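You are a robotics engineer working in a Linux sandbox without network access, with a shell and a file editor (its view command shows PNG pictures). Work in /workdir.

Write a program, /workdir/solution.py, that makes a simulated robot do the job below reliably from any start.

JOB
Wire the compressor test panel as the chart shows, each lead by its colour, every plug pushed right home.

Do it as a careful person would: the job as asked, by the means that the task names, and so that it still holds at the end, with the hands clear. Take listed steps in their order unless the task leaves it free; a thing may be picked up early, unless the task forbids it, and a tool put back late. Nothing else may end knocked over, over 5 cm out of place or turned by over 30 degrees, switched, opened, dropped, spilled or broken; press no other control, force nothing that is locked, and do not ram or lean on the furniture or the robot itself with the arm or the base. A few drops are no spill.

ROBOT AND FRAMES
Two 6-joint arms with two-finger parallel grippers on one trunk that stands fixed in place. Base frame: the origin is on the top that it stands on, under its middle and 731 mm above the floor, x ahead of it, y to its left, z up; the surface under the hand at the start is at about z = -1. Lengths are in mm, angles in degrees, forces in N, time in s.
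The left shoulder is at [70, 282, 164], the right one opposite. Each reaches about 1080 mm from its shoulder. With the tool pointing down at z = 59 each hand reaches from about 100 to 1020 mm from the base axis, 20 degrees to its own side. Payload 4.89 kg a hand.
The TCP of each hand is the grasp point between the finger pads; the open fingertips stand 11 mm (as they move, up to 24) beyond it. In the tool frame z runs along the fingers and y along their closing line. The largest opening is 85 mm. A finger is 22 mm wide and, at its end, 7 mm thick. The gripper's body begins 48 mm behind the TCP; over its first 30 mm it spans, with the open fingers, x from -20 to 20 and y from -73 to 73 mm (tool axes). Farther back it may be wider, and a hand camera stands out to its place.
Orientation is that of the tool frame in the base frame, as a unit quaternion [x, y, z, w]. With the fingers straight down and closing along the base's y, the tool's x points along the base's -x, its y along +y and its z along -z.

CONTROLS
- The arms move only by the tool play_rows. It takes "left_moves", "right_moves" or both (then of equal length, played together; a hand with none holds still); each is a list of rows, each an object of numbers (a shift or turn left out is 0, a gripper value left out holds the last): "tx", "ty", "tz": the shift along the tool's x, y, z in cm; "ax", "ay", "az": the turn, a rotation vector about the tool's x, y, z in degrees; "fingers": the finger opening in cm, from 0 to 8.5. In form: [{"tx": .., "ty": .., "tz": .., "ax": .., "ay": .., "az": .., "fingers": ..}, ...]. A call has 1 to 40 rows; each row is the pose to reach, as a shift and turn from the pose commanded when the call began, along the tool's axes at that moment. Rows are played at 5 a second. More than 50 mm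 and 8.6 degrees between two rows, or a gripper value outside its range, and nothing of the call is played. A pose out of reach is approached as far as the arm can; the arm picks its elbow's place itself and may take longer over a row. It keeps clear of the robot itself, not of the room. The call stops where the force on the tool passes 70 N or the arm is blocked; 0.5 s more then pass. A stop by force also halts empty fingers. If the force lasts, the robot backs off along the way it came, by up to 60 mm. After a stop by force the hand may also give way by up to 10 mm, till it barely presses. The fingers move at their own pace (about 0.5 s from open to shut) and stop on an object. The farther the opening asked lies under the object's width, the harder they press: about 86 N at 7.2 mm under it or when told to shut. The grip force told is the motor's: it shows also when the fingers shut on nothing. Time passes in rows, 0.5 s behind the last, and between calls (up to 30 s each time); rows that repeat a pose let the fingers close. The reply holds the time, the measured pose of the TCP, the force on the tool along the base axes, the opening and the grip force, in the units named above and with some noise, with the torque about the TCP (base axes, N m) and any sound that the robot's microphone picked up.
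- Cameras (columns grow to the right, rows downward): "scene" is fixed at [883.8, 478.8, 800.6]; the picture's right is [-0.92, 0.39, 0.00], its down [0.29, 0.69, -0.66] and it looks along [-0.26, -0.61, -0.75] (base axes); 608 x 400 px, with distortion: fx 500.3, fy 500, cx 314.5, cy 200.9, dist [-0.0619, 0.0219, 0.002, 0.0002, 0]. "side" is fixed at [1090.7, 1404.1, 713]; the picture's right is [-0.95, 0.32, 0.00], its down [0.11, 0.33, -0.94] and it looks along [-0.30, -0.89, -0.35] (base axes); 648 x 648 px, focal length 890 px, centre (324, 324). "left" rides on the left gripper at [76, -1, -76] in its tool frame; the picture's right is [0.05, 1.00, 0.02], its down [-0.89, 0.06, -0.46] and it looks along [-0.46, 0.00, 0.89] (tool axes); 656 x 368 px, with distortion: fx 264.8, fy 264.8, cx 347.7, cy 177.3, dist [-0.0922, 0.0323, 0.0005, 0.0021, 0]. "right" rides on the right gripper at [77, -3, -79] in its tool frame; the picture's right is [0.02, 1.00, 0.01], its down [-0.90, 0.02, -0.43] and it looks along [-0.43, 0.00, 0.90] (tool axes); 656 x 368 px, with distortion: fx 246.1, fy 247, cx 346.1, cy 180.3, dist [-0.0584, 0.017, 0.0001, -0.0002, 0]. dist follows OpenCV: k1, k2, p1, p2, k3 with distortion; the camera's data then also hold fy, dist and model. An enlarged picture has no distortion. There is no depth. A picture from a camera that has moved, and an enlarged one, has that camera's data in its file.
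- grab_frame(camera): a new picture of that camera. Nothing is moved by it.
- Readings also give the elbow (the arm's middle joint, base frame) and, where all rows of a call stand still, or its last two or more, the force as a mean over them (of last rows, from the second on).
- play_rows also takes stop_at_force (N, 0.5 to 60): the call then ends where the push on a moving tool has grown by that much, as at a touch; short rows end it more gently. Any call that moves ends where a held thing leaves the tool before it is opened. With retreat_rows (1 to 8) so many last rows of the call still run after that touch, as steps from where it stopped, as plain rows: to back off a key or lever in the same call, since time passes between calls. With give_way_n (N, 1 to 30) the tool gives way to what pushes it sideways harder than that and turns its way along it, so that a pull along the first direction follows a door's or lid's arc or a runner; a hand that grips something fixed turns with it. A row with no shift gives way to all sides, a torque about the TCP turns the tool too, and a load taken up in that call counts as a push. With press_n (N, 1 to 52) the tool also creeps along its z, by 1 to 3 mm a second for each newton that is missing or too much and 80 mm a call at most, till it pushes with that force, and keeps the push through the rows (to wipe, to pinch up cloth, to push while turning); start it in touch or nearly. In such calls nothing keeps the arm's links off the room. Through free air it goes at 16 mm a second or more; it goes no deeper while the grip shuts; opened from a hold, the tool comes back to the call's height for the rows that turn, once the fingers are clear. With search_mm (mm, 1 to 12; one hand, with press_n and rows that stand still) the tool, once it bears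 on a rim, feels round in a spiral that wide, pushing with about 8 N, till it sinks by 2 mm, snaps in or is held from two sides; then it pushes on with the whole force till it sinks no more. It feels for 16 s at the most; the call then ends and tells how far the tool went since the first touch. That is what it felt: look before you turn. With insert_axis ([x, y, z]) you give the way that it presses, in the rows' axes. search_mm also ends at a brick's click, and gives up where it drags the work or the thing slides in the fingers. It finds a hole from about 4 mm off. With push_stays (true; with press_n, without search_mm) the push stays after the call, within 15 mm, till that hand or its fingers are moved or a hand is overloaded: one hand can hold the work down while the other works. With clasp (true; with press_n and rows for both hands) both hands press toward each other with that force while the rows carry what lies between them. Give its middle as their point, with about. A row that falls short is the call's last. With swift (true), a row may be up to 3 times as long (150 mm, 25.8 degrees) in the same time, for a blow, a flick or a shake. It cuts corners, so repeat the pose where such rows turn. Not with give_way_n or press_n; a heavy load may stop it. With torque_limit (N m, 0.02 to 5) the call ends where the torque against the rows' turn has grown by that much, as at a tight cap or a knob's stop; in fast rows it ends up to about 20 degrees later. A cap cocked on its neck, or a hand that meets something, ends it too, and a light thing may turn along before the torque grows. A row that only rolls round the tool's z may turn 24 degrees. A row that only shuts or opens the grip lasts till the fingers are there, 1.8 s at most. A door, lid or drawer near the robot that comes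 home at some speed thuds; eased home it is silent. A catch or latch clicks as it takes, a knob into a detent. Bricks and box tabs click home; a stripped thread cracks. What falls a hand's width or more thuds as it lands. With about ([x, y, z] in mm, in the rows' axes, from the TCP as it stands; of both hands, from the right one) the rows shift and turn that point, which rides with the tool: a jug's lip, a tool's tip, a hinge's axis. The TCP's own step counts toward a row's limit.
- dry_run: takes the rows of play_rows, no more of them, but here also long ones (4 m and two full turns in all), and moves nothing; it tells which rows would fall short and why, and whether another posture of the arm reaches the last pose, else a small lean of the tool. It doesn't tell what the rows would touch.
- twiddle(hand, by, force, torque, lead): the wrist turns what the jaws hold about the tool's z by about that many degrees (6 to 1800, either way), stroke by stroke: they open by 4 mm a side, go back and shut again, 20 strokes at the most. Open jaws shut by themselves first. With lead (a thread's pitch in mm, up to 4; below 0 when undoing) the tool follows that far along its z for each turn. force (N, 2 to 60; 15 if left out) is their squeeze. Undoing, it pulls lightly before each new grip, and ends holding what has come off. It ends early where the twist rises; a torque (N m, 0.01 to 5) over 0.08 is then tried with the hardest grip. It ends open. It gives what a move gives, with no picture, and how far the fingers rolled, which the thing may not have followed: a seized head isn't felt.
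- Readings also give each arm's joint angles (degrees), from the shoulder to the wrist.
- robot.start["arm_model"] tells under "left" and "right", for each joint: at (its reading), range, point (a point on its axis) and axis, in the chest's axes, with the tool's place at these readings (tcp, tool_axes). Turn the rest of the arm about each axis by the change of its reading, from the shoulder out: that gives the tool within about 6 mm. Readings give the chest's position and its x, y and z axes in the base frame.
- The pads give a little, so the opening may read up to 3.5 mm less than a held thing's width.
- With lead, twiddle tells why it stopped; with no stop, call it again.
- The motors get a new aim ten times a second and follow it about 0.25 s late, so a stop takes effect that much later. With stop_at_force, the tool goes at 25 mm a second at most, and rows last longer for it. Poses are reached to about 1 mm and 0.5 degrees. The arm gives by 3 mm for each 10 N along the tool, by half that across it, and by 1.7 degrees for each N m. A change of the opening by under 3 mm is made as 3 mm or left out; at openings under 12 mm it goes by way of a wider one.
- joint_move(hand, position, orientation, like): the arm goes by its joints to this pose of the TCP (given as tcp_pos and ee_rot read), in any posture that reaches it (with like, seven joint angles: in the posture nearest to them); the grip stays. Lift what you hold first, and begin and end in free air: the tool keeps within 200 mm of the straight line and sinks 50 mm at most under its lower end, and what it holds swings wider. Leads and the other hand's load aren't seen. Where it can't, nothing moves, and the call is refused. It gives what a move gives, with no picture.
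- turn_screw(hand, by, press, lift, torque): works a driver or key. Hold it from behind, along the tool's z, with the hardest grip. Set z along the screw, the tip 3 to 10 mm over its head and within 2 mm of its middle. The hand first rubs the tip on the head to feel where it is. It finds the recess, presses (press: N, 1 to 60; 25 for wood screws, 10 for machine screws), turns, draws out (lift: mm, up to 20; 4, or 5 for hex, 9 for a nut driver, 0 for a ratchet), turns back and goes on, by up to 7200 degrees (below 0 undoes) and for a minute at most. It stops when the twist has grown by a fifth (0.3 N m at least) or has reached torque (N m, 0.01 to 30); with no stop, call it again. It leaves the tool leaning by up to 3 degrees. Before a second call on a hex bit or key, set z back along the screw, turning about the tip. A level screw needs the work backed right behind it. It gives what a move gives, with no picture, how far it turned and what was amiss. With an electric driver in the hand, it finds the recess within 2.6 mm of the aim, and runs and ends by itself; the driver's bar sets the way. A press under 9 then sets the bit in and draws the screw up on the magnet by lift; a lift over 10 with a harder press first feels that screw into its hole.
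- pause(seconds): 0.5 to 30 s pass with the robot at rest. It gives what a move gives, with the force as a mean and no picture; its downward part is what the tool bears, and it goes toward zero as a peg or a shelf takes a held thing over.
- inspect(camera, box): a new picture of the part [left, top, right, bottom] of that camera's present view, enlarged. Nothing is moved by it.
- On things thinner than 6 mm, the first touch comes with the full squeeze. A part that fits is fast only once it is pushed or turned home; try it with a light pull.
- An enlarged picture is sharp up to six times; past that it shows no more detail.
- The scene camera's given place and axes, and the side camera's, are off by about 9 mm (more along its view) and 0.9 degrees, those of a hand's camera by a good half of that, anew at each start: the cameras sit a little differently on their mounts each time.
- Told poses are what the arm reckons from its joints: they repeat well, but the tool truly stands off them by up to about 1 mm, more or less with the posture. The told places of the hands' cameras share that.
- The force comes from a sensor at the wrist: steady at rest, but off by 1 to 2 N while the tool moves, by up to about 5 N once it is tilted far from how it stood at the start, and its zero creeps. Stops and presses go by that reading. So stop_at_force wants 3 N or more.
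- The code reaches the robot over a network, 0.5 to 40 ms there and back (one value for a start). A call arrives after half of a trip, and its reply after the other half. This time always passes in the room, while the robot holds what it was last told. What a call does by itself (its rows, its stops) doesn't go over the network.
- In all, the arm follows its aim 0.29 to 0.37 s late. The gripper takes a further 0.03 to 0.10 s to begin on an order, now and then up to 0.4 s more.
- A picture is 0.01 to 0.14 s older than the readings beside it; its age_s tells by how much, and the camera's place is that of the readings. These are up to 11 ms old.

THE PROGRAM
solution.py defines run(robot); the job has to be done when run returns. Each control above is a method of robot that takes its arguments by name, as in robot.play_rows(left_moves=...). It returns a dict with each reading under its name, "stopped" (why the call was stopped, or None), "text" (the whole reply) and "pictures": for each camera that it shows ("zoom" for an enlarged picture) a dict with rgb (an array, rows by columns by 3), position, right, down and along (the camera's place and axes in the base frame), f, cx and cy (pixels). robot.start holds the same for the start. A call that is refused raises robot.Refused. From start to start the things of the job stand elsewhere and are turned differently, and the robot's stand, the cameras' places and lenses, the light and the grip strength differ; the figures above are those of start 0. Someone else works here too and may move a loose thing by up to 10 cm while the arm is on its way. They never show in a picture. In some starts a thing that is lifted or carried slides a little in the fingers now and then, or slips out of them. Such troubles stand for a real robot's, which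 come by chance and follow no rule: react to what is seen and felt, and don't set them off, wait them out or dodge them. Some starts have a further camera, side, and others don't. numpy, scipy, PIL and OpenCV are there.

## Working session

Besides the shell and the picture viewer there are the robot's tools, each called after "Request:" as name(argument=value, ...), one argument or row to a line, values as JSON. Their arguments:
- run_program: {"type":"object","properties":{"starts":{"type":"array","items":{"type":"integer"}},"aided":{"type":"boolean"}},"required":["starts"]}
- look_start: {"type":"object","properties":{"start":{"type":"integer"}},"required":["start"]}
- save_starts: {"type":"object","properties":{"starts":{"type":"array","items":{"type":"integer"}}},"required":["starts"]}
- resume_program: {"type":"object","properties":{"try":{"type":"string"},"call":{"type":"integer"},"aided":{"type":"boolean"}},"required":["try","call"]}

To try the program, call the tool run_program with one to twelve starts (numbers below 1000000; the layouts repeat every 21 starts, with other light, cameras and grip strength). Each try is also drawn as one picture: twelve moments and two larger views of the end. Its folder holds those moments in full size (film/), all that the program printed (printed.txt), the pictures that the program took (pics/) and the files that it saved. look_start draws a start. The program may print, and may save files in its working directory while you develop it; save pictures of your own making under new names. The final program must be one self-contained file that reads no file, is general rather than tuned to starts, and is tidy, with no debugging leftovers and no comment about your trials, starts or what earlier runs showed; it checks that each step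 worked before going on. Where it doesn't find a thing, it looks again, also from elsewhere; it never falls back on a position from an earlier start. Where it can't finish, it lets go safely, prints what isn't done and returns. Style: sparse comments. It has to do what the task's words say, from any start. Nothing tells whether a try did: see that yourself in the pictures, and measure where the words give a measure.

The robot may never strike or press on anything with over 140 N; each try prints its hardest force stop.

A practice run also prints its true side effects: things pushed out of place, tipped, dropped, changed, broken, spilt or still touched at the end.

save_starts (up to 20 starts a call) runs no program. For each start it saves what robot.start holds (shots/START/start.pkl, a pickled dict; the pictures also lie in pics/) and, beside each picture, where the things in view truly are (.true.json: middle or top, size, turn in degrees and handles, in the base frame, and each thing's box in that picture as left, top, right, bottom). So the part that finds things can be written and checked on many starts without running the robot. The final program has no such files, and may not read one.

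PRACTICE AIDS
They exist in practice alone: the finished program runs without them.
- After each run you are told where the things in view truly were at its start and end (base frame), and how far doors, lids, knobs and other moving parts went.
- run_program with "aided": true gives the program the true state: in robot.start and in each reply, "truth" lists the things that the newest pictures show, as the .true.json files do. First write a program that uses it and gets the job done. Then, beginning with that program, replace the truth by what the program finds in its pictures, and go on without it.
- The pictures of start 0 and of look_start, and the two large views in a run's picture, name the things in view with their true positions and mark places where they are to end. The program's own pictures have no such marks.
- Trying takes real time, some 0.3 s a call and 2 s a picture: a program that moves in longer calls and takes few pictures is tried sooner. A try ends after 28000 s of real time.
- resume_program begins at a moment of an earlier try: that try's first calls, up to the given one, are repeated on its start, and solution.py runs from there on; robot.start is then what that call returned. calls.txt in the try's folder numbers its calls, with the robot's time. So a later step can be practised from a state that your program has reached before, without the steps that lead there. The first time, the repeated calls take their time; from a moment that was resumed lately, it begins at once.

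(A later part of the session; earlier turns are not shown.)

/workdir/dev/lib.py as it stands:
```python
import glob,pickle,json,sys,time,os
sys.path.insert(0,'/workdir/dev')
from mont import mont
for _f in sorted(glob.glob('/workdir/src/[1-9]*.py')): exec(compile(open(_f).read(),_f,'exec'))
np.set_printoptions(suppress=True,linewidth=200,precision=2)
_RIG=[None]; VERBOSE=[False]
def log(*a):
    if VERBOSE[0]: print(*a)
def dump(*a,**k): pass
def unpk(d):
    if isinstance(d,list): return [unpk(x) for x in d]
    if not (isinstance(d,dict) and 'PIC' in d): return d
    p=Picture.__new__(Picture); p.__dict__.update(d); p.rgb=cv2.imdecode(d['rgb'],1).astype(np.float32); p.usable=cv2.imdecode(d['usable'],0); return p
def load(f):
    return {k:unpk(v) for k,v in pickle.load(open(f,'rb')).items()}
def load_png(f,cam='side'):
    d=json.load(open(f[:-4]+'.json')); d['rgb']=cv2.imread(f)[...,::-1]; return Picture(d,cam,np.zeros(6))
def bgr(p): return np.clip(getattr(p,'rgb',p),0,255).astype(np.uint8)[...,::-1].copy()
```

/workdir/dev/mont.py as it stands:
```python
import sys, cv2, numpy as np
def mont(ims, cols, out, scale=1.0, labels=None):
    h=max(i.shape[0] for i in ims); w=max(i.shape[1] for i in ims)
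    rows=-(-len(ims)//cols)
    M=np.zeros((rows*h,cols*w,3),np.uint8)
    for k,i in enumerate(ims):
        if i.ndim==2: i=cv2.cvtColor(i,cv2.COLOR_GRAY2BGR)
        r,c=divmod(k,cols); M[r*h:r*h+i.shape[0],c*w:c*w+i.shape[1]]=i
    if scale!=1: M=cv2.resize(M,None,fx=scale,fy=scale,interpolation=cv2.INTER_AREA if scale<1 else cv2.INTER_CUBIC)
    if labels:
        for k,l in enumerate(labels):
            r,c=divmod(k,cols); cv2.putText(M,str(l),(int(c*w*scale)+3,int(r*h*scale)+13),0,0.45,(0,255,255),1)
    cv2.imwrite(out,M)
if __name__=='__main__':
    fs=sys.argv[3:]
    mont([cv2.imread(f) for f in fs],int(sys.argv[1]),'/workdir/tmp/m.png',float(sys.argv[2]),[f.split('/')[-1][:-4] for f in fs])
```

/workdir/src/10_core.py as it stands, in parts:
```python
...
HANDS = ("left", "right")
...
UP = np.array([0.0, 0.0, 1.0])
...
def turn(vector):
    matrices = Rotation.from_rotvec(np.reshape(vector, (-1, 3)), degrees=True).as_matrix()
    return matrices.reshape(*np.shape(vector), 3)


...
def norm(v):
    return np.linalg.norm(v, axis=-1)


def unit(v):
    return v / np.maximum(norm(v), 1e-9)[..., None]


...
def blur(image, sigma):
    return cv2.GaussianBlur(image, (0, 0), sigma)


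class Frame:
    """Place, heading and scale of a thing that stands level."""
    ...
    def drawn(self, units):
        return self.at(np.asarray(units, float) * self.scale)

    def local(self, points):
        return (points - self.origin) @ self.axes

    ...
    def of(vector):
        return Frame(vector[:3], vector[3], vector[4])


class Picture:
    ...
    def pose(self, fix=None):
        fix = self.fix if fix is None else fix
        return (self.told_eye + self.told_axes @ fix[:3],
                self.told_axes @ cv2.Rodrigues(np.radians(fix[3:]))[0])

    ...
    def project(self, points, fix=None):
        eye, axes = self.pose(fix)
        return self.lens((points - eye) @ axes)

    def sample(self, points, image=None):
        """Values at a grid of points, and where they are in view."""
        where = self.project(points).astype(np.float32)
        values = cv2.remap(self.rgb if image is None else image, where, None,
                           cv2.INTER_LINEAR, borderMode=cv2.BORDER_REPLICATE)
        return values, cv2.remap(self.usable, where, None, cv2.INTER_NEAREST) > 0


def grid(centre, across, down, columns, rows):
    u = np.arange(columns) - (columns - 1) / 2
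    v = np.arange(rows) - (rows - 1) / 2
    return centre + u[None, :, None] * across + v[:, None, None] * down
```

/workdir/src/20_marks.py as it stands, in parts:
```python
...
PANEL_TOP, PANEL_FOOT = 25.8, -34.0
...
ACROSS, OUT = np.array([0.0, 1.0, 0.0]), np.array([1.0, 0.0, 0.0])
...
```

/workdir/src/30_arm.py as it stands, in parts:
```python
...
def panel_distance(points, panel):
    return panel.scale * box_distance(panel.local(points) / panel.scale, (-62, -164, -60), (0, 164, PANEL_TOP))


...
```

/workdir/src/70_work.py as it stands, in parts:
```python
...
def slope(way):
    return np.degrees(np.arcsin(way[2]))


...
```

View /workdir/tmp/m.png

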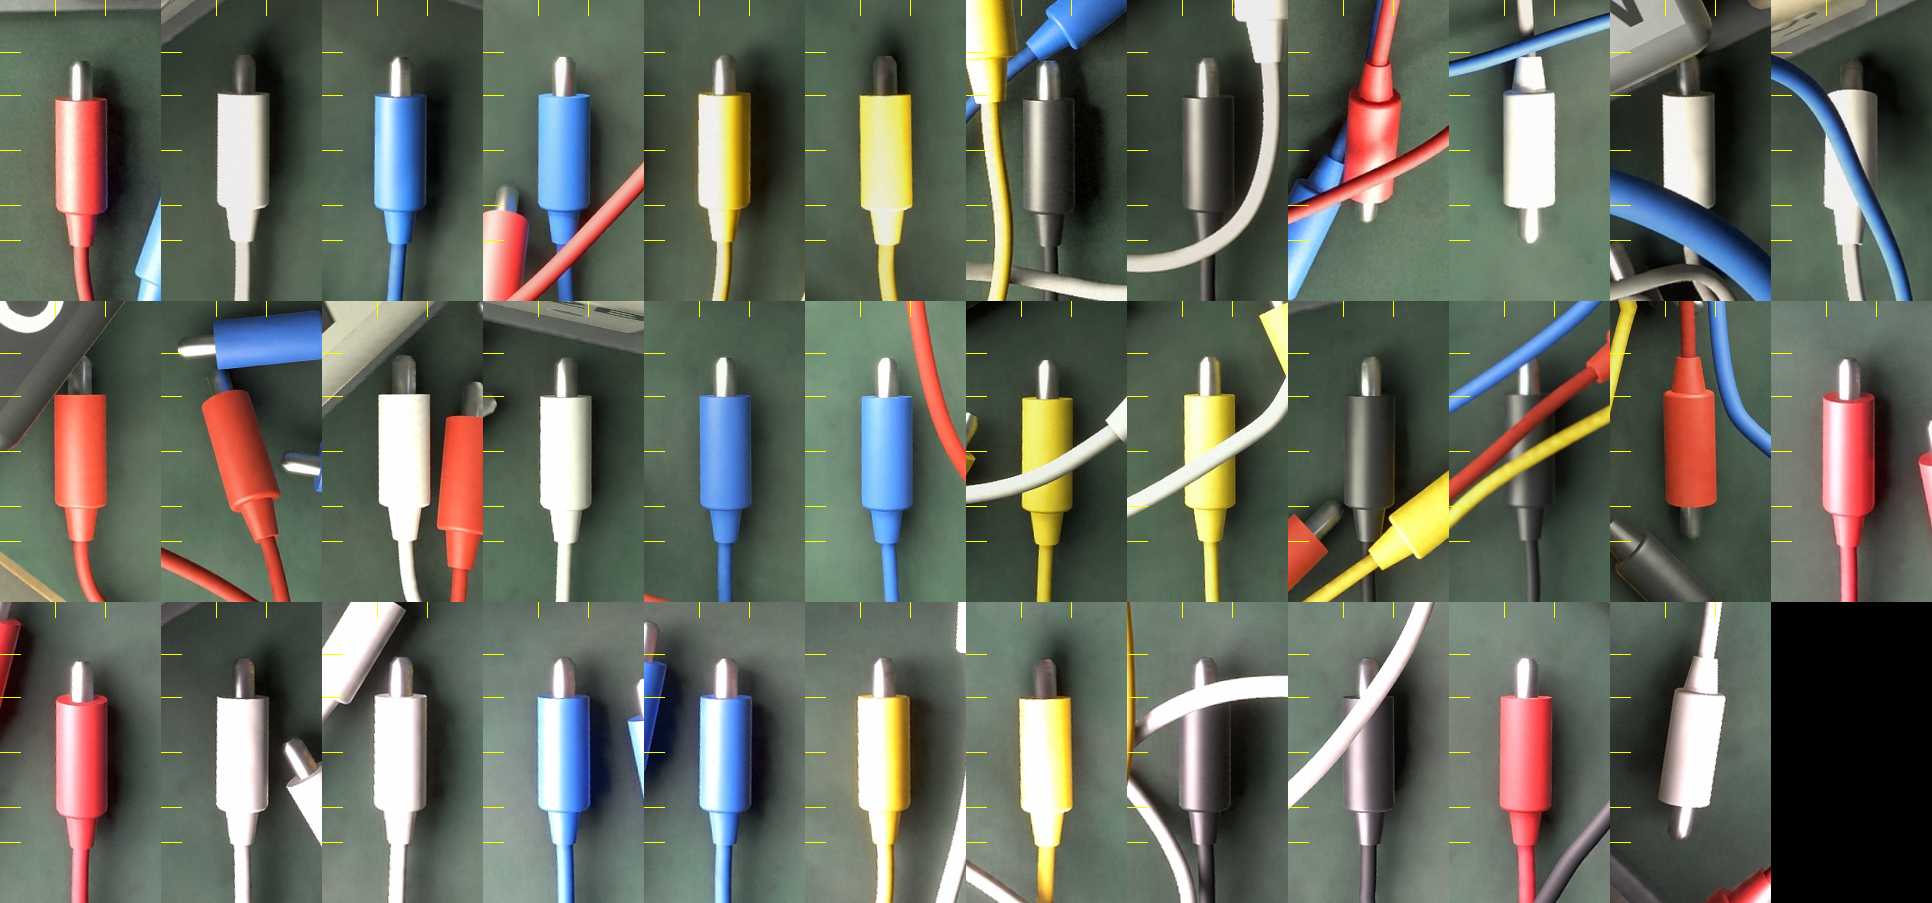

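```bash
cd /workdir && cat > src/50_plugs.py <<'E'


# ---------------------------------------------------------------- the plugs

BODY, PIN, GIRTH = 22.5, 7.8, 10.0
# Half of the outline: from, to (along the axis, across it, along the sight), pieces.
STROKES = (((19, 0, 1.2), (18.8, 1.1, 0.7), 1), ((18.8, 1.1, 0.7), (17.3, 2, 0), 1),
           ((17.3, 2, 0), (12.5, 2, 0), 2), ((11.25, 2.3, 4.5), (11.25, 4.8, 2), 2),
           ((10.8, 5, 0), (-10.6, 5, 0), 8), ((-11.2, 4.7, 2), (-11.25, 3.1, 3.9), 2),
           ((-12, 3, 0), (-17.8, 2.1, 0), 3), ((-18.5, 1.45, 0), (-26, 1.45, 0), 3))
OUTLINE = np.array([pair * [1, side, 1] for a, b, count in STROKES for side in (-1, 1)
                    for pair in np.stack([np.linspace(a, b, count + 1)[k:k + count] for k in (0, 1)], 1)])
OPPONENT = np.array([[0.33, 0.34, 0.33], [1.1, -1.1, 0], [0.35, 0.35, -0.7]], np.float32)
HUES = {"red": 0, "yellow": 53, "blue": 215}


class Plug:
    """Middle of the plug's body, the way its pin points and how well it was seen."""

    def __init__(self, colour, centre, way, score=0.0):
        self.colour, self.centre, self.way, self.score = colour, centre, way, score

    def at(self, along):
        return self.centre + np.multiply.outer(along, self.way)


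def sharp_edges(rgb, sigma):
    """Direction of sharp edges as a doubled angle, about 1 long; soft shadows count for little."""
    fine = blur(cv2.transform(np.log(rgb + 30), OPPONENT), sigma)
    band = fine - 0.9 * blur(fine, 2.5 * sigma)
    gx, gy = (cv2.Sobel(band, -1, dx, 1 - dx, scale=sigma / 8) for dx in (1, 0))
    xx, yy, xy = (cv2.transform(a * b, np.ones((1, 3))) for a, b in ((gx, gx), (gy, gy), (gx, gy)))
    energy = xx + yy
    level = 0.6 * energy + 0.8 * blur(energy, 2.2 * sigma) + 5 * np.median(energy[::4, ::4]) + 2e-5
    return np.dstack([(yy - xx) / level, -2 * xy / level])


def outline_pixels(project, eye, centres, ways, scale):
    """Middles and doubled directions of the outline's pieces, for each plug."""
    sight = eye - centres
    across = unit(np.cross(ways, sight))
    behind = np.cross(ways, across) * np.sign(np.sum(ways * sight, -1, keepdims=True))
    ends = project(centres[:, None] + OUTLINE.reshape(-1, 3) * scale @ np.stack([ways, across, behind], 1))
    x, y = unit(ends[:, 1::2] - ends[:, ::2]).transpose(2, 0, 1)
    return (ends[:, 1::2] + ends[:, ::2]) / 2, np.stack([x * x - y * y, 2 * x * y], -1)


class View:
    """A picture made ready for matching plugs near a point."""

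    def __init__(self, picture, point, scale):
        self.picture, self.scale, self.eye = picture, scale, picture.pose()[0]
        self.density = picture.focal[0] / norm(self.eye - point)
        self.sigma = max(0.8, 0.25 * self.density)
        self.sharp = sharp_edges(picture.rgb, self.sigma)
        self.soft = 1.5 * blur(self.sharp, 0.8 * self.density)

    def match(self, centres, ways, soft=False):
        pixels, directions = outline_pixels(self.picture.project, self.eye, centres, ways, self.scale)
        found = cv2.remap(self.soft if soft else self.sharp, pixels.astype(np.float32), None, cv2.INTER_LINEAR)
        return np.sum(found * directions, (1, 2)) / len(OUTLINE)

    def shows(self, point):
        return self.picture.sample(point[None, None])[1].all()

    def search(self, middle, half, step=1.2, least=0.25):
        """Likely plugs that lie level within half of the middle."""
        size, rim = 2 * int((half + 36) / step) + 1, int(36 / step)
        rgb, seen = self.picture.sample(grid(middle, OUT * step / 2, ACROSS * step / 2, 2 * size, 2 * size),
                                        blur(self.picture.rgb, 0.2 * step * self.density))
        if seen.mean() < 0.1:
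            return []
        edges = cv2.resize(blur(sharp_edges(rgb, 0.8) * seen[..., None], 0.8), (size, size),
                           interpolation=cv2.INTER_AREA)

        def flatten(points):
            rays = points - self.eye
            return ((self.eye - middle) + rays * (middle[2] - self.eye[2]) / rays[..., 2:])[..., :2] / step + rim

        ways = turn(np.outer(np.arange(0, 360, 7.5), UP)) @ OUT
        scores = []
        for pixels, directions in zip(*outline_pixels(flatten, self.eye, middle + 0 * ways, ways, self.scale)):
            template = np.zeros((2 * rim + 1, 2 * rim + 1, 2), np.float32)
            np.add.at(template, tuple(np.clip(np.rint(pixels), 0, 2 * rim).astype(int).T[::-1]), directions)
            scores.append(cv2.matchTemplate(edges, template, cv2.TM_CCORR) / len(OUTLINE))
        best = np.max(scores, 0)
        peaks = np.argwhere((best > least) & (best == cv2.dilate(best, np.ones((9, 9)))))
        return [Plug(None, middle + (np.array([u, v, 0]) - (size // 2 - rim) * (1 - UP)) * step,
                     ways[np.argmax([s[v, u] for s in scores])], best[v, u]) for v, u in peaks]

    def colour(self, plug):
        across = unit(np.cross(plug.way, self.eye - plug.centre)) * self.scale
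        body, seen = self.picture.sample(grid(plug.centre, across, plug.way * self.scale, 8, 19))
        around, _ = self.picture.sample(grid(plug.centre, 3 * across, 3 * plug.way, 17, 21))
        rgb = np.median(body, (0, 1))
        return rgb, np.median(around, (0, 1))


def climb(score, start, spread, rounds, count=160):
    """The values near start with the highest score, by sampling ever closer to the best."""
    random, best = np.random.default_rng(0), np.array(start, float)
    shape = np.diag(spread)
    for _ in range(rounds):
        trials = np.r_[[best], best + random.normal(size=(count, len(shape))) @ shape]
        scores = score(trials)
        order = np.argsort(-scores)
        shape = np.r_[0.35 * shape[-24:], (trials[order[:12]] - trials[order[:4]].mean(0)) / 3.5]
        best = trials[order[0]]
    return best, scores.max()


def fit_plug(guess, source, views, floor):
    """The plug that source shows at guess, placed by all views; it most likely lies at height floor."""
    views = [view for view in views if view is source or view.shows(guess.centre)]
    ray = (source.eye - guess.centre) / (source.eye - guess.centre)[2]
    across = np.cross(UP, guess.way)
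    rest = floor - guess.centre[2]

    def plugs(v, facing):
        return (guess.centre + v[:, :3] @ [guess.way, across, ray],
                facing * unit(guess.way + v[:, 3:] @ [across, ray]))

    def score(v, soft=False, facing=1):
        total = sum(np.maximum(view.match(*plugs(v, facing), soft), 0) ** 2 for view in views)
        doubt = ((v[:, 2] - rest) / 5) ** 2 + (v[:, 4] / 0.2) ** 2
        return total - 0.1 * doubt / (1 + doubt) - 0.0005 * doubt

    trials = np.array([(0, 0, rest + rise, 0, tilt) for rise in np.arange(-12, 44, 1.5)
                       for tilt in np.arange(-0.6, 0.61, 0.15)])
    rough, _ = climb(lambda v: score(v, True), trials[score(trials, True).argmax()], (1.2, 0.8, 1.5, 0.06, 0.1), 3)
    fits = [(*climb(lambda v: score(v, False, facing), rough, (0.6, 0.3, 0.7, 0.025, 0.06), 4), facing)
            for facing in (1, -1)]
    values, _, facing = max(fits, key=lambda fit: fit[1])
    centres, ways = plugs(values[None], facing)
    plug = Plug(None, centres[0], ways[0], max(view.match(centres, ways)[0] for view in views))
    plug.margin = abs(fits[0][1] - fits[1][1]); plug.coarse = guess.score; plug.rgb = source.colour(plug)
    return plug


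def find_plugs(views, panel):
    floor = panel.drawn(UP * (PANEL_FOOT + GIRTH / 2))[2]
    guesses = [(guess, view) for view in views for x in (50, 190) for y in range(-280, 421, 140)
               for guess in view.search(panel.at([x, y, floor - panel.origin[2]]), 85)]
    plugs = []
    for guess, view in sorted(guesses, key=lambda pair: -pair[0].score):
        ray = unit(guess.centre - view.eye)
        hidden = panel_distance(guess.centre - np.outer(np.arange(0, 150, 8), ray), panel).min() == 0
        if not hidden and all(norm(np.cross(plug.centre - view.eye, ray)) > 9 for plug in plugs):
            plugs.append(fit_plug(guess, view, views, floor))
    return plugs
E
cd dev && cat > t_det.py <<'E'
from lib import *
def truths(views):
    out=[]
    for v in views:
        for t in (v.truth['things'] if isinstance(v.truth,dict) else v.truth):
            if 'plug' in t['name'] and not any(norm(p.centre-t['centre'])<3 for p in out):
                a=np.radians(t.get('yaw',0)+90); p=Plug(t['name'].split()[0],np.array(t['centre']),np.array([np.cos(a),np.sin(a),0])); p.tilt=t.get('tilt'); out.append(p)
    return out
if __name__=='__main__':
  ims=[]
  for f in sys.argv[1:]:
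    d=load(glob.glob(f'/workdir/runs/{f}*')[0]); P=Frame.of(d['panel']); t=time.time()
    vs=[View(v,P.at([80,0,-34])+ACROSS*(v.told_eye[1]-P.origin[1]),P.scale) for v in d['views']]
    ps=find_plugs(vs,P); print(f,round(time.time()-t,1),vs[0].density); T=truths(d['views'])
    for p in ps:
        q=min(T,key=lambda q:norm(q.centre-p.centre)); e=p.at(0.7)-q.centre
        print('%.2f %.2f m%.2f'%(p.coarse,p.score,p.margin),P.local(p.centre).round(),'sl%.0f'%slope(p.way),p.rgb[0].round(),p.rgb[1].round(),*( [q.colour,e.round(1),round(p.way@q.way,3),q.tilt] if norm(e)<15 else []))
    print('missed',[(q.colour,P.local(q.centre).round()) for q in T if min(norm(q.centre-p.centre) for p in ps)>5])
E
python t_det.py 012_start0/d002 012_start13/d034
```

```text
012_start0/d002 6.1 1.385881318452504
0.56 0.79 m0.89 [  42. -116.  -34.] sl0 [137. 201. 253.] [ 91. 110.  95.] blue [0.5 0.7 1.4] 1.0 90
0.54 0.84 m0.78 [ 39. 151. -34.] sl-0 [247. 246. 210.] [66. 77. 60.] yellow [0.7 0.1 0.9] 1.0 90
0.51 0.78 m0.47 [  55. -167.  -32.] sl-7 [ 85. 153. 238.] [77. 87. 76.] blue [0.5 0.8 1.8] 0.991 82
0.49 0.75 m0.54 [  37. -190.  -34.] sl-0 [240.  96.  89.] [ 94. 103.  89.] red [0.7 0.6 0.7] 1.0 90
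0.49 0.82 m1.21 [ 84.  -1. -34.] sl-1 [246. 249. 245.] [107. 130. 108.] white [-0.   0.4  1.5] 1.0 90
0.49 0.78 m0.61 [ 54. 183. -34.] sl0 [247. 245. 199.] [76. 90. 69.] yellow [0.2 0.1 0.3] 1.0 90
0.44 0.62 m0.42 [ 35. 119. -34.] sl-1 [88. 85. 79.] [68. 78. 64.] black [0.6 0.2 1. ] 1.0 90
0.40 0.64 m0.07 [  99. -165.  -32.] sl-8 [242. 103.  94.] [86. 97. 83.] red [0.7 0.8 1.9] 0.989 82
0.40 0.80 m1.20 [ 34. -25. -34.] sl0 [244. 243. 235.] [84. 98. 82.] white [0.9 0.1 1.5] 1.0 90
0.40 0.66 m0.65 [ 33.  79. -34.] sl-0 [72. 71. 66.] [73. 88. 72.] black [0.3 0.3 0.8] 1.0 90
0.35 0.39 m0.15 [126. 129. -36.] sl1 [71. 64. 42.] [ 97. 115.  94.]
0.34 0.37 m0.03 [156. -64. -34.] sl-2 [110. 128. 107.] [101. 124. 103.]
0.34 0.41 m0.07 [109. 133. -39.] sl4 [86. 92. 75.] [ 92. 108.  88.]
0.33 0.39 m0.09 [ 191. -107.  -35.] sl-1 [86. 86. 83.] [84. 99. 84.]
0.33 0.41 m0.12 [185. -96. -34.] sl0 [114. 128. 156.] [84. 99. 84.]
0.32 0.36 m0.06 [167. -72. -34.] sl-0 [ 99. 120.  99.] [ 98. 120.  99.]
0.32 0.41 m0.20 [102. 135. -41.] sl6 [101. 110.  87.] [111. 130. 105.]
0.31 0.35 m0.07 [144. 127. -35.] sl4 [86. 85. 54.] [109. 127. 105.]
0.31 0.38 m0.05 [  65. -181.  -35.] sl-1 [51. 59. 56.] [ 92. 105.  90.]
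0.31 0.38 m0.05 [ 196. -156.  -34.] sl3 [60. 63. 55.] [82. 98. 82.]
0.30 0.37 m0.12 [137. 132. -36.] sl3 [84. 97. 77.] [109. 127. 105.]
0.30 0.36 m0.12 [176. -87. -35.] sl3 [74. 88. 81.] [ 85. 102.  85.]
0.30 0.41 m0.16 [ -2. 201. -35.] sl4 [107. 111. 102.] [ 96. 105.  87.]
0.30 0.41 m0.12 [ 48. 150. -34.] sl1 [248. 245. 202.] [74. 83. 62.] yellow [ 9.9 -0.4  0.5] 1.0 90
0.30 0.38 m0.03 [163. 124. -46.] sl-20 [129. 128. 110.] [109. 128. 105.]
0.29 0.39 m0.03 [107. -16. -34.] sl-4 [69. 79. 65.] [ 95. 117.  96.]
0.29 0.38 m0.02 [135. 170. -35.] sl1 [85. 97. 80.] [101. 123. 100.]
0.29 0.34 m0.06 [ 121. -170.  -35.] sl0 [90. 94. 80.] [ 92. 103.  86.]
0.28 0.30 m0.05 [ 122. -178.  -29.] sl-1 [87. 96. 84.] [85. 96. 81.]
0.28 0.42 m0.09 [  46. -189.  -34.] sl2 [225.  74.  72.] [ 97. 110.  93.] red [9.9 1.5 0.8] 0.999 90
0.28 0.36 m0.01 [147. -53. -34.] sl3 [116. 131. 111.] [103. 127. 105.]
0.28 0.40 m0.06 [ 61. 179. -35.] sl-2 [247. 245. 183.] [80. 91. 70.] yellow [ 7.3 -4.2  0. ] 0.999 90
0.28 0.39 m0.06 [130. 169. -35.] sl1 [85. 97. 80.] [101. 122.  99.]
0.28 0.34 m0.02 [  72. -184.  -35.] sl-5 [57. 60. 56.] [ 96. 112.  93.]
0.28 0.39 m0.15 [ 122. -103.  -34.] sl-1 [ 85. 103.  87.] [104. 130. 107.]
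0.28 0.30 m0.08 [ 135. -164.  -34.] sl-0 [75. 90. 76.] [86. 99. 83.]
0.28 0.37 m0.19 [ 61. 117. -34.] sl-3 [ 87. 101.  84.] [72. 86. 71.]
0.27 0.35 m0.16 [128. -34. -35.] sl-2 [75. 86. 71.] [103. 128. 105.]
0.27 0.32 m0.02 [  90. -174.  -32.] sl3 [74. 81. 70.] [ 92. 100.  87.] red [-8.1 -9.3  1.2] 0.985 82
0.27 0.43 m0.05 [ 102. -164.  -16.] sl-33 [ 97. 101.  93.] [84. 97. 81.]
0.27 0.41 m0.16 [ 92.  -8. -34.] sl-0 [247. 245. 242.] [105. 127. 105.] white [ 8.4 -6.   1.5] 1.0 90
0.27 0.42 m0.09 [121. -26. -35.] sl4 [64. 74. 60.] [ 94. 116.  95.]
0.27 0.36 m0.14 [156. -86. -35.] sl-0 [ 85. 107.  92.] [ 85. 100.  85.]
0.27 0.36 m0.15 [ 90. -74. -34.] sl-0 [110. 136. 111.] [109. 137. 112.]
0.27 0.35 m0.23 [ 59.  77. -32.] sl-1 [100. 116.  98.] [ 88. 109.  89.]
0.27 0.31 m0.12 [ 153. -123.  -33.] sl-1 [77. 88. 73.] [78. 90. 76.]
0.27 0.40 m0.09 [148. 171. -36.] sl0 [86. 97. 79.] [102. 124. 101.]
0.26 0.34 m0.13 [ 82. 142. -36.] sl2 [110. 116.  93.] [ 93. 102.  81.]
0.26 0.37 m0.22 [109. -27. -35.] sl2 [115. 135. 111.] [113. 139. 114.]
0.26 0.29 m0.01 [  63. -102.  -35.] sl-2 [66. 78. 70.] [100. 123. 104.]
0.26 0.37 m0.12 [  67. -111.  -32.] sl-4 [ 94. 114.  98.] [80. 99. 83.]
0.26 0.29 m0.05 [162. 165. -36.] sl3 [111. 129. 105.] [103. 125. 101.]
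0.26 0.35 m0.14 [143. -49. -46.] sl-23 [69. 82. 69.] [ 93. 117.  96.]
0.26 0.37 m0.05 [   5. -181.  -34.] sl0 [69. 83. 70.] [74. 86. 72.]
0.26 0.35 m0.00 [   5. -159.  -34.] sl-1 [58. 69. 57.] [67. 76. 65.]
0.25 0.24 m0.02 [-10. 240. -34.] sl-1 [101.  95.  81.] [123. 115.  98.]
0.25 0.29 m0.20 [102. -75. -35.] sl-0 [61. 73. 60.] [ 90. 113.  93.]
0.25 0.36 m0.25 [ 60. -50. -34.] sl2 [116. 136. 113.] [113. 136. 112.]
0.25 0.36 m0.05 [ 74. 152. -33.] sl1 [74. 80. 62.] [85. 94. 71.]
0.25 0.37 m0.17 [ 43.  81. -27.] sl14 [56. 64. 55.] [ 94. 109.  93.] black [10.   3.2  7.8] 0.972 90
0.25 0.31 m0.03 [111. 168. -34.] sl-3 [69. 79. 62.] [ 98. 118.  96.]
0.25 0.29 m0.02 [ 88. 173. -33.] sl-1 [69. 77. 62.] [ 89. 109.  87.]
0.25 0.29 m0.06 [ 144. -169.  -20.] sl13 [80. 96. 80.] [80. 95. 79.]
0.25 0.33 m0.05 [ 92. 147. -34.] sl0 [71. 73. 56.] [ 91. 102.  81.]
missed []
012_start13/d034 7.4 1.3324820811978135
0.53 0.73 m0.53 [  41. -184.  -33.] sl0 [227.  72.  78.] [102. 106.  96.] red [ 0.1 -1.  -0.4] 1.0 90
0.52 0.73 m0.52 [ 60. -72. -31.] sl-5 [ 67. 104. 194.] [91. 99. 96.] blue [ 0.7 -0.3  1. ] 0.995 90
0.48 0.84 m1.16 [ 31.   5. -32.] sl-1 [253. 250. 250.] [92. 98. 91.] white [0.8 0.2 0.7] 1.0 90
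0.44 0.73 m0.24 [ 54. -95. -31.] sl0 [ 55.  88. 174.] [85. 92. 91.] blue [0.4 0.  1.5] 1.0 90
0.41 0.54 m0.30 [14. 55.  5.] sl20 [246. 239. 216.] [ 96. 106.  90.] yellow [ 1.7 -1.6  4.4] 0.936 87
0.37 0.64 m0.31 [  13. -105.    0.] sl-6 [190. 142.  33.] [88. 92. 78.] yellow [ 1.1 -1.3 -0.7] 0.994 88
0.37 0.41 m0.21 [113.  55. -36.] sl-5 [210. 199. 169.] [105. 111.  99.]
0.37 0.53 m0.37 [ 15. -25.   1.] sl28 [242. 112. 117.] [103. 106.  95.] red [ 3.6 -1.   2.1] 0.882 91
0.36 0.51 m0.06 [ 22. 189. -33.] sl-3 [245. 240. 248.] [ 98. 107.  95.]
0.36 0.40 m0.16 [116. -99. -39.] sl18 [ 58.  85. 123.] [104. 117. 105.]
0.35 0.43 m0.09 [ 69. -71. -31.] sl3 [ 77. 108. 193.] [77. 89. 85.] blue [9.5 0.3 1.4] 0.998 90
0.35 0.46 m0.09 [ 13. 166.  -2.] sl-12 [255. 254. 254.] [ 99. 108.  98.] white [ 0.4 -0.4 -2.1] 0.975 92
0.35 0.58 m0.35 [ 89.  64. -32.] sl-5 [78. 70. 72.] [ 93. 101.  92.] black [ 0.3 -0.2  0.5] 0.996 90
0.34 0.45 m0.40 [ 137. -102.  -36.] sl-3 [ 83. 103. 103.] [105. 116. 105.]
0.34 0.36 m0.04 [125. -62. -34.] sl-2 [126. 127. 122.] [103. 110.  98.]
0.34 0.46 m0.10 [  36. -100.   -0.] sl-13 [107. 110. 100.] [101. 109.  98.]
0.33 0.41 m0.01 [ -10. -224.  -33.] sl-1 [101. 108.  98.] [130. 113. 101.]
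0.33 0.43 m0.05 [123. -96. -31.] sl19 [64. 77. 81.] [101. 116. 104.]
0.33 0.40 m0.28 [123.  53. -33.] sl-15 [139. 132. 127.] [104. 111.  99.]
0.33 0.47 m0.17 [ 93. 117. -34.] sl-1 [79. 71. 74.] [108. 119. 108.] black [ 0.7  0.8 -1.3] 0.999 90
0.32 0.34 m0.00 [101. -34. -19.] sl-10 [117. 111. 100.] [ 97. 104.  93.]
0.32 0.38 m0.07 [ 138. -111.  -33.] sl-2 [77. 79. 73.] [107. 121. 109.]
0.32 0.37 m0.07 [  33. -116.  -32.] sl-0 [242. 222. 159.] [101. 107.  95.]
0.32 0.59 m0.14 [  45. -178.  -29.] sl-22 [199.  55.  59.] [102. 104.  95.] red [5.1 4.4 2.7] 0.897 90
0.31 0.35 m0.09 [116. -65. -32.] sl1 [125. 127. 109.] [101. 109.  98.]
0.31 0.39 m0.15 [ 80. -89.  -9.] sl22 [119. 102.  82.] [104. 116. 107.]
0.31 0.38 m0.17 [113. -39. -12.] sl-23 [127. 104.  96.] [ 94. 100.  90.]
0.31 0.37 m0.13 [151. -51. -33.] sl5 [82. 67. 71.] [104. 115. 104.]
0.31 0.47 m0.05 [ 98.  61. -36.] sl37 [75. 67. 69.] [ 99. 109.  96.] black [ 8.7 -3.4 -2.8] 0.796 90
0.31 0.39 m0.26 [24. 54.  6.] sl8 [245. 235. 184.] [ 97. 109.  93.] yellow [11.5 -3.2  5.8] 0.988 87
0.30 0.37 m0.01 [  -2. -225.  -33.] sl2 [100. 109.  98.] [131. 114. 103.]
0.30 0.35 m0.14 [  1. -68. -32.] sl2 [97. 90. 87.] [106.  90.  86.]
0.30 0.44 m0.16 [105. -69. -23.] sl47 [110. 113. 100.] [ 98. 109.  99.]
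0.30 0.31 m0.01 [ 111. -135.  -32.] sl-1 [116. 119. 109.] [110. 121. 109.]
0.30 0.36 m0.16 [ 36. -29.   3.] sl-5 [129. 106.  97.] [ 95. 100.  92.]
0.30 0.35 m0.10 [ 56.  60. -33.] sl-0 [118. 120. 102.] [ 98. 107.  93.]
0.30 0.37 m0.12 [ 93. -72. -30.] sl-2 [100. 114. 103.] [ 89. 100.  91.]
0.30 0.38 m0.26 [ 46. -95. -31.] sl1 [101. 115. 173.] [81. 88. 85.] blue [-8.2  1.5  1.1] 1.0 90
0.29 0.38 m0.07 [ 73.  67. -32.] sl-1 [157. 135. 107.] [101. 111.  97.] black [-13.5   4.2  -0.2] -0.998 90
0.29 0.37 m0.07 [  33. -105.  -35.] sl4 [93. 95. 85.] [ 97. 100.  86.]
0.29 0.37 m0.13 [117. 121. -32.] sl-4 [106. 110. 104.] [ 97. 108.  99.]
0.29 0.42 m0.03 [  61. -171.  -31.] sl-8 [112. 106.  97.] [103. 107.  98.]
0.29 0.34 m0.03 [120.  26. -13.] sl18 [116. 121. 107.] [104. 114. 102.]
0.28 0.40 m0.06 [ 63. -92. -26.] sl-38 [ 40.  53. 114.] [ 94. 103. 109.] blue [10.9  2.   5.7] -0.776 90
0.28 0.32 m0.11 [ 151. -105.  -34.] sl-0 [100.  86. 111.] [108. 120. 108.]
0.28 0.38 m0.32 [140. -47. -27.] sl-14 [108.  97.  83.] [116. 126. 114.]
0.28 0.45 m0.24 [ 53. -81. -29.] sl-49 [47. 51. 57.] [79. 83. 78.] blue [-6.8 -7.9  2.9] 0.542 90
0.28 0.32 m0.01 [ 124. -128.  -32.] sl-1 [119. 123. 113.] [110. 121. 110.]
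0.28 0.42 m0.08 [ -31. -224.  -32.] sl0 [ 91. 102.  90.] [126. 106.  97.]
0.28 0.34 m0.05 [  22. -101.  -31.] sl-4 [78. 83. 74.] [95. 96. 85.]
0.28 0.47 m0.01 [100.  94. -48.] sl33 [177. 175. 174.] [90. 99. 89.]
0.28 0.32 m0.04 [ 90. -62. -32.] sl-4 [63. 73. 65.] [ 94. 104.  93.]
0.28 0.29 m0.13 [104. -90. -32.] sl-2 [91. 95. 88.] [101. 114. 104.]
0.28 0.31 m0.16 [ 175. -107.  -32.] sl2 [120. 125. 126.] [112. 121. 113.]
0.27 0.31 m0.04 [112.  29. -16.] sl-20 [117. 123. 111.] [106. 115. 104.]
0.27 0.36 m0.09 [  78. -100.  -32.] sl-5 [136. 139. 127.] [108. 120. 109.]
0.27 0.37 m0.16 [67. 47. -3.] sl-22 [103. 104.  91.] [100. 107.  94.]
0.27 0.37 m0.19 [36. 58. -1.] sl-19 [177. 160. 109.] [ 94. 106.  92.]
0.27 0.33 m0.02 [ 79. -36.  -9.] sl-19 [116. 112. 100.] [ 97. 105.  94.]
0.27 0.36 m0.06 [  67. -163.  -33.] sl-1 [119.  76.  77.] [103. 108.  99.]
0.27 0.38 m0.14 [106. -63. -35.] sl-14 [57. 65. 63.] [100. 108.  96.]
0.27 0.31 m0.10 [ 55.  73. -32.] sl1 [110. 119. 104.] [ 98. 108.  93.]
0.27 0.36 m0.12 [   2. -190.  -19.] sl-11 [108. 117. 109.] [101. 114. 104.]
0.27 0.36 m0.08 [129. -44. -24.] sl-19 [128.  99.  86.] [ 98. 107.  97.]
0.27 0.26 m0.07 [ 161. -101.  -33.] sl-1 [108.  76.  99.] [109. 121. 109.]
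0.27 0.34 m0.22 [ 50.  25. -31.] sl1 [65. 71. 63.] [ 93. 105.  93.]
0.27 0.37 m0.17 [ 84. -73. -30.] sl-3 [ 93. 111. 105.] [82. 91. 85.]
0.27 0.41 m0.00 [111.  41.   7.] sl20 [121. 113. 109.] [106. 114. 101.]
0.27 0.36 m0.11 [ 67. -33.  -2.] sl28 [116. 115. 104.] [ 99. 108.  97.]
0.26 0.33 m0.02 [194. 111. -33.] sl-1 [89. 92. 85.] [110. 121. 107.]
0.26 0.49 m0.03 [  63. -101.  -21.] sl-54 [113. 122. 115.] [101. 115. 108.]
0.26 0.34 m0.03 [ 55. -31.   0.] sl20 [118. 116. 107.] [ 98. 107.  96.]
0.26 0.29 m0.01 [179. 116. -33.] sl-1 [90. 93. 86.] [110. 120. 107.]
0.26 0.32 m0.01 [  82. -145.  -33.] sl1 [72. 69. 64.] [107. 117. 106.]
0.26 0.31 m0.11 [106.  62. -32.] sl2 [80. 66. 64.] [103. 108.  97.]
0.26 0.33 m0.01 [  99. -137.  -33.] sl-1 [119.  68.  73.] [110. 121. 109.]
0.26 0.34 m0.08 [129.  19. -17.] sl23 [114. 120. 106.] [104. 113. 102.]
0.26 0.38 m0.10 [ 87.  52. -31.] sl-3 [ 97. 103.  95.] [101. 111.  99.] black [ -2.6 -11.4   1.6] 0.944 90
0.26 0.28 m0.06 [172. -58. -32.] sl-1 [128. 145. 133.] [126. 144. 131.]
0.26 0.38 m0.10 [ 79.  36. -31.] sl-2 [122. 120. 116.] [102. 111.  98.]
0.26 0.30 m0.06 [136. 122. -32.] sl1 [105. 110. 101.] [106. 115. 103.]
0.26 0.33 m0.03 [  21. -223.  -32.] sl-2 [ 97. 110.  98.] [130. 114. 103.]
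0.25 0.34 m0.06 [ 60. 178. -32.] sl-0 [129. 132. 124.] [100. 110.  98.]
0.25 0.30 m0.11 [166. -47. -33.] sl-1 [74. 75. 73.] [106. 124. 112.]
0.25 0.37 m0.17 [ 88. -80.   1.] sl40 [143. 153. 141.] [120. 139. 129.]
0.25 0.35 m0.04 [78. 98. -3.] sl-23 [185. 181. 178.] [ 91. 103.  94.]
0.25 0.37 m0.05 [ 67.  27. -48.] sl-50 [125. 124. 118.] [ 94. 107.  94.]
0.25 0.29 m0.07 [  1. 120. -31.] sl1 [101.  97. 100.] [85. 93. 87.]
0.25 0.30 m0.06 [167. 237. -33.] sl-0 [70. 61. 55.] [132. 140. 127.]
0.25 0.29 m0.06 [118. -54. -33.] sl1 [79. 85. 74.] [101. 106.  94.]
missed [('yellow', array([11., 56.,  1.]))]
```

```bash
cd /workdir/dev && cat > t_col.py <<'E'
from lib import *
rows=[]
for st in sorted(glob.glob('/workdir/shots/*')):
    for cam in HANDS:
        f=glob.glob(st+f'/pics/*{cam}.png')[0]; pic=load_png(f,cam); T=json.load(open(f[:-4]+'.true.json'))['things']
        v=None
        for t in T:
            if 'plug' in t['name']:
                c=np.array(t['centre']); s=t['size'][2]/36.8
                if not pic.sample(c[None,None])[1].all(): continue
                v=v or View(pic,c,s)
                g=[p for p in v.search(c,8,0.8) if abs(p.way@[np.cos(np.radians(t['yaw']+90)),np.sin(np.radians(t['yaw']+90)),0])>0.95]
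                if not g: continue
                p=fit_plug(max(g,key=lambda p:p.score),v,[v],c[2])
                if p.score<0.45: continue
                across=unit(np.cross(p.way,v.eye-p.centre))*s
                body,_=pic.sample(grid(p.centre,across,p.way*s,8,19))
                rows.append((os.path.basename(st),cam,t['name'].split()[0],p.score,body,p.rgb[1]))
pickle.dump(rows,open('/workdir/tmp/cols.pkl','wb'))
im=np.full((700,1600,3),128,np.uint8); C=dict(black=(0,0,0),red=(0,0,255),yellow=(0,255,255),blue=(255,0,0),white=(255,255,255))
for st,cam,c,sc,body,ar in rows:
    b=np.log(body.reshape(-1,3)+30)@OPPONENT.T; a=np.log(ar+30)@OPPONENT.T; m=np.median(b,0)
    cv2.circle(im,(int(300+m[1]*400),int(350-m[2]*400)),2,C[c],-1); cv2.circle(im,(int(300+a[1]*400),int(350-a[2]*400)),1,(0,200,0),-1)
    if c in('black','white'): cv2.circle(im,(int(900+(a[0]-4)*400),int(690-(m[0]-4)*400)),2,C[c],-1)
cv2.line(im,(300,0),(300,700),(90,90,90));cv2.line(im,(0,350),(800,350),(90,90,90));cv2.line(im,(900,690),(1590,0),(90,90,90))
cv2.imwrite('/workdir/tmp/m.png',im); print(len(rows),{c:np.percentile([r[3] for r in rows if r[2]==c],[10,50]) for c in C})
E
python t_col.py
```

```text
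461 {'black': array([0.49, 0.53]), 'red': array([0.52, 0.59]), 'yellow': array([0.59, 0.7 ]), 'blue': array([0.54, 0.61]), 'white': array([0.58, 0.72])}
```

View /workdir/tmp/m.png

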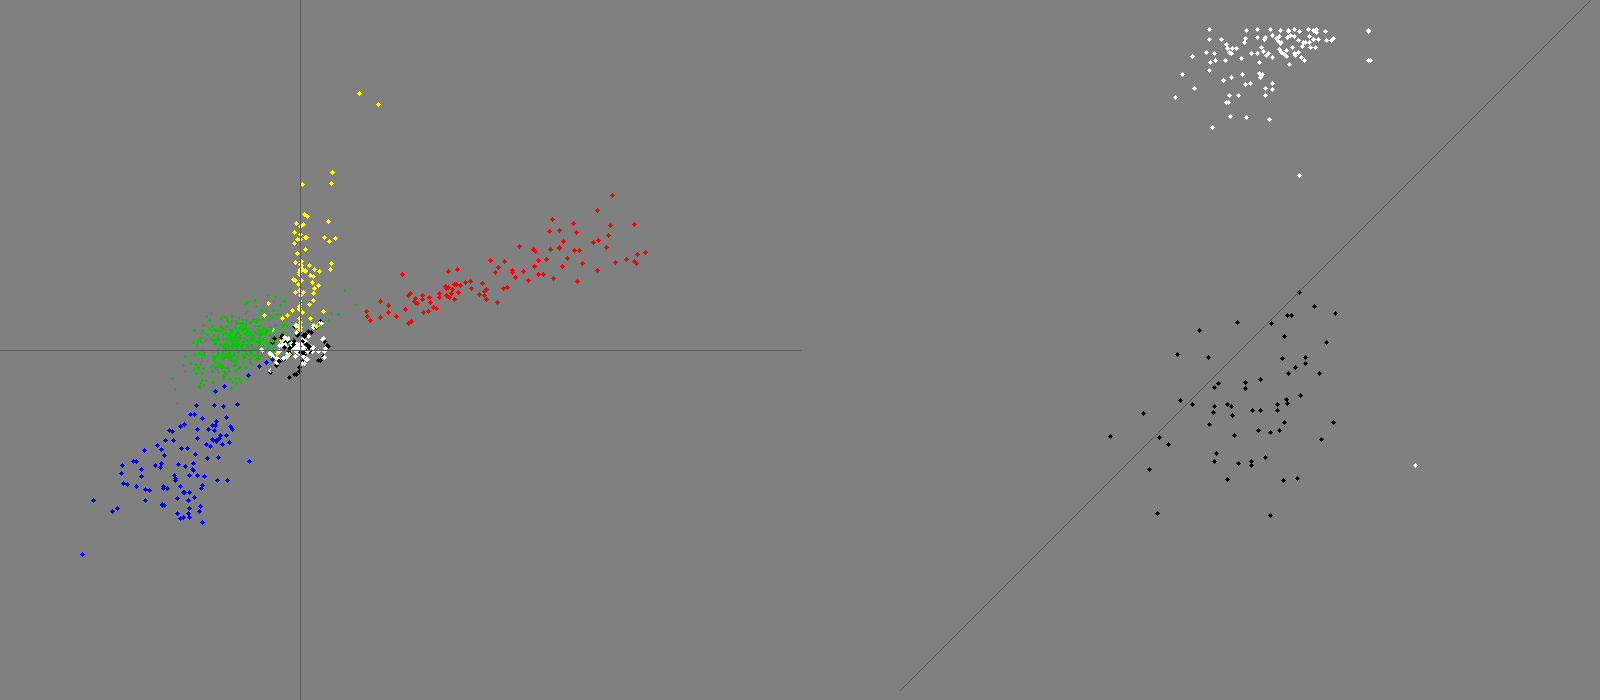

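```bash
cd /workdir/dev && cat > t_col2.py <<'E'
from lib import *
rows=pickle.load(open('/workdir/tmp/cols.pkl','rb'))
D=dict(red=unit(np.array([1,.4])),yellow=np.array([0,1.]),blue=unit(np.array([-1,-1.])))
for c in D:
    for cc in (c,'white','black'):
        v=sorted((round(float(np.percentile((np.log(r[4].reshape(-1,3)+30)@OPPONENT.T)[:,1:]@D[c],80)),2),r[0],r[1][0]) for r in rows if r[2]==cc)
        print(c,cc,v[:7] if cc==c else v[-3:])
        if c==cc=='yellow': w=v
seen=[]
for _,s,c in w:
    if (s,c) not in seen: seen.append((s,c))
mont([cv2.imread(glob.glob(f'/workdir/shots/{s}/pics/*_{c}*t.png')[0]) for s,c in seen[:6]],3,'/workdir/tmp/m.png',1,seen[:6])
E
python t_col2.py
```

```text
red red [(0.47, '16', 'r'), (0.5, '16', 'r'), (0.51, '3', 'l'), (0.52, '11', 'r'), (0.53, '23', 'r'), (0.54, '11', 'l'), (0.54, '19', 'r')]
red white [(0.08, '32', 'l'), (0.09, '32', 'l'), (0.09, '9', 'l')]
red black [(0.08, '19', 'r'), (0.08, '32', 'l'), (0.08, '9', 'l')]
yellow yellow [(0.0, '23', 'r'), (0.01, '30', 'r'), (0.07, '2', 'r'), (0.08, '24', 'r'), (0.1, '10', 'r'), (0.1, '23', 'r'), (0.11, '32', 'r')]
yellow white [(0.08, '32', 'l'), (0.08, '7', 'l'), (0.09, '32', 'l')]
yellow black [(0.08, '7', 'l'), (0.09, '32', 'l'), (0.09, '34', 'l')]
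blue blue [(0.23, '19', 'r'), (0.29, '19', 'r'), (0.3, '8', 'r'), (0.35, '8', 'r'), (0.37, '11', 'r'), (0.38, '23', 'l'), (0.4, '37', 'r')]
blue white [(0.07, '16', 'r'), (0.07, '16', 'r'), (0.1, '14', 'l')]
blue black [(0.08, '2', 'l'), (0.08, '23', 'r'), (0.11, '14', 'l')]
```

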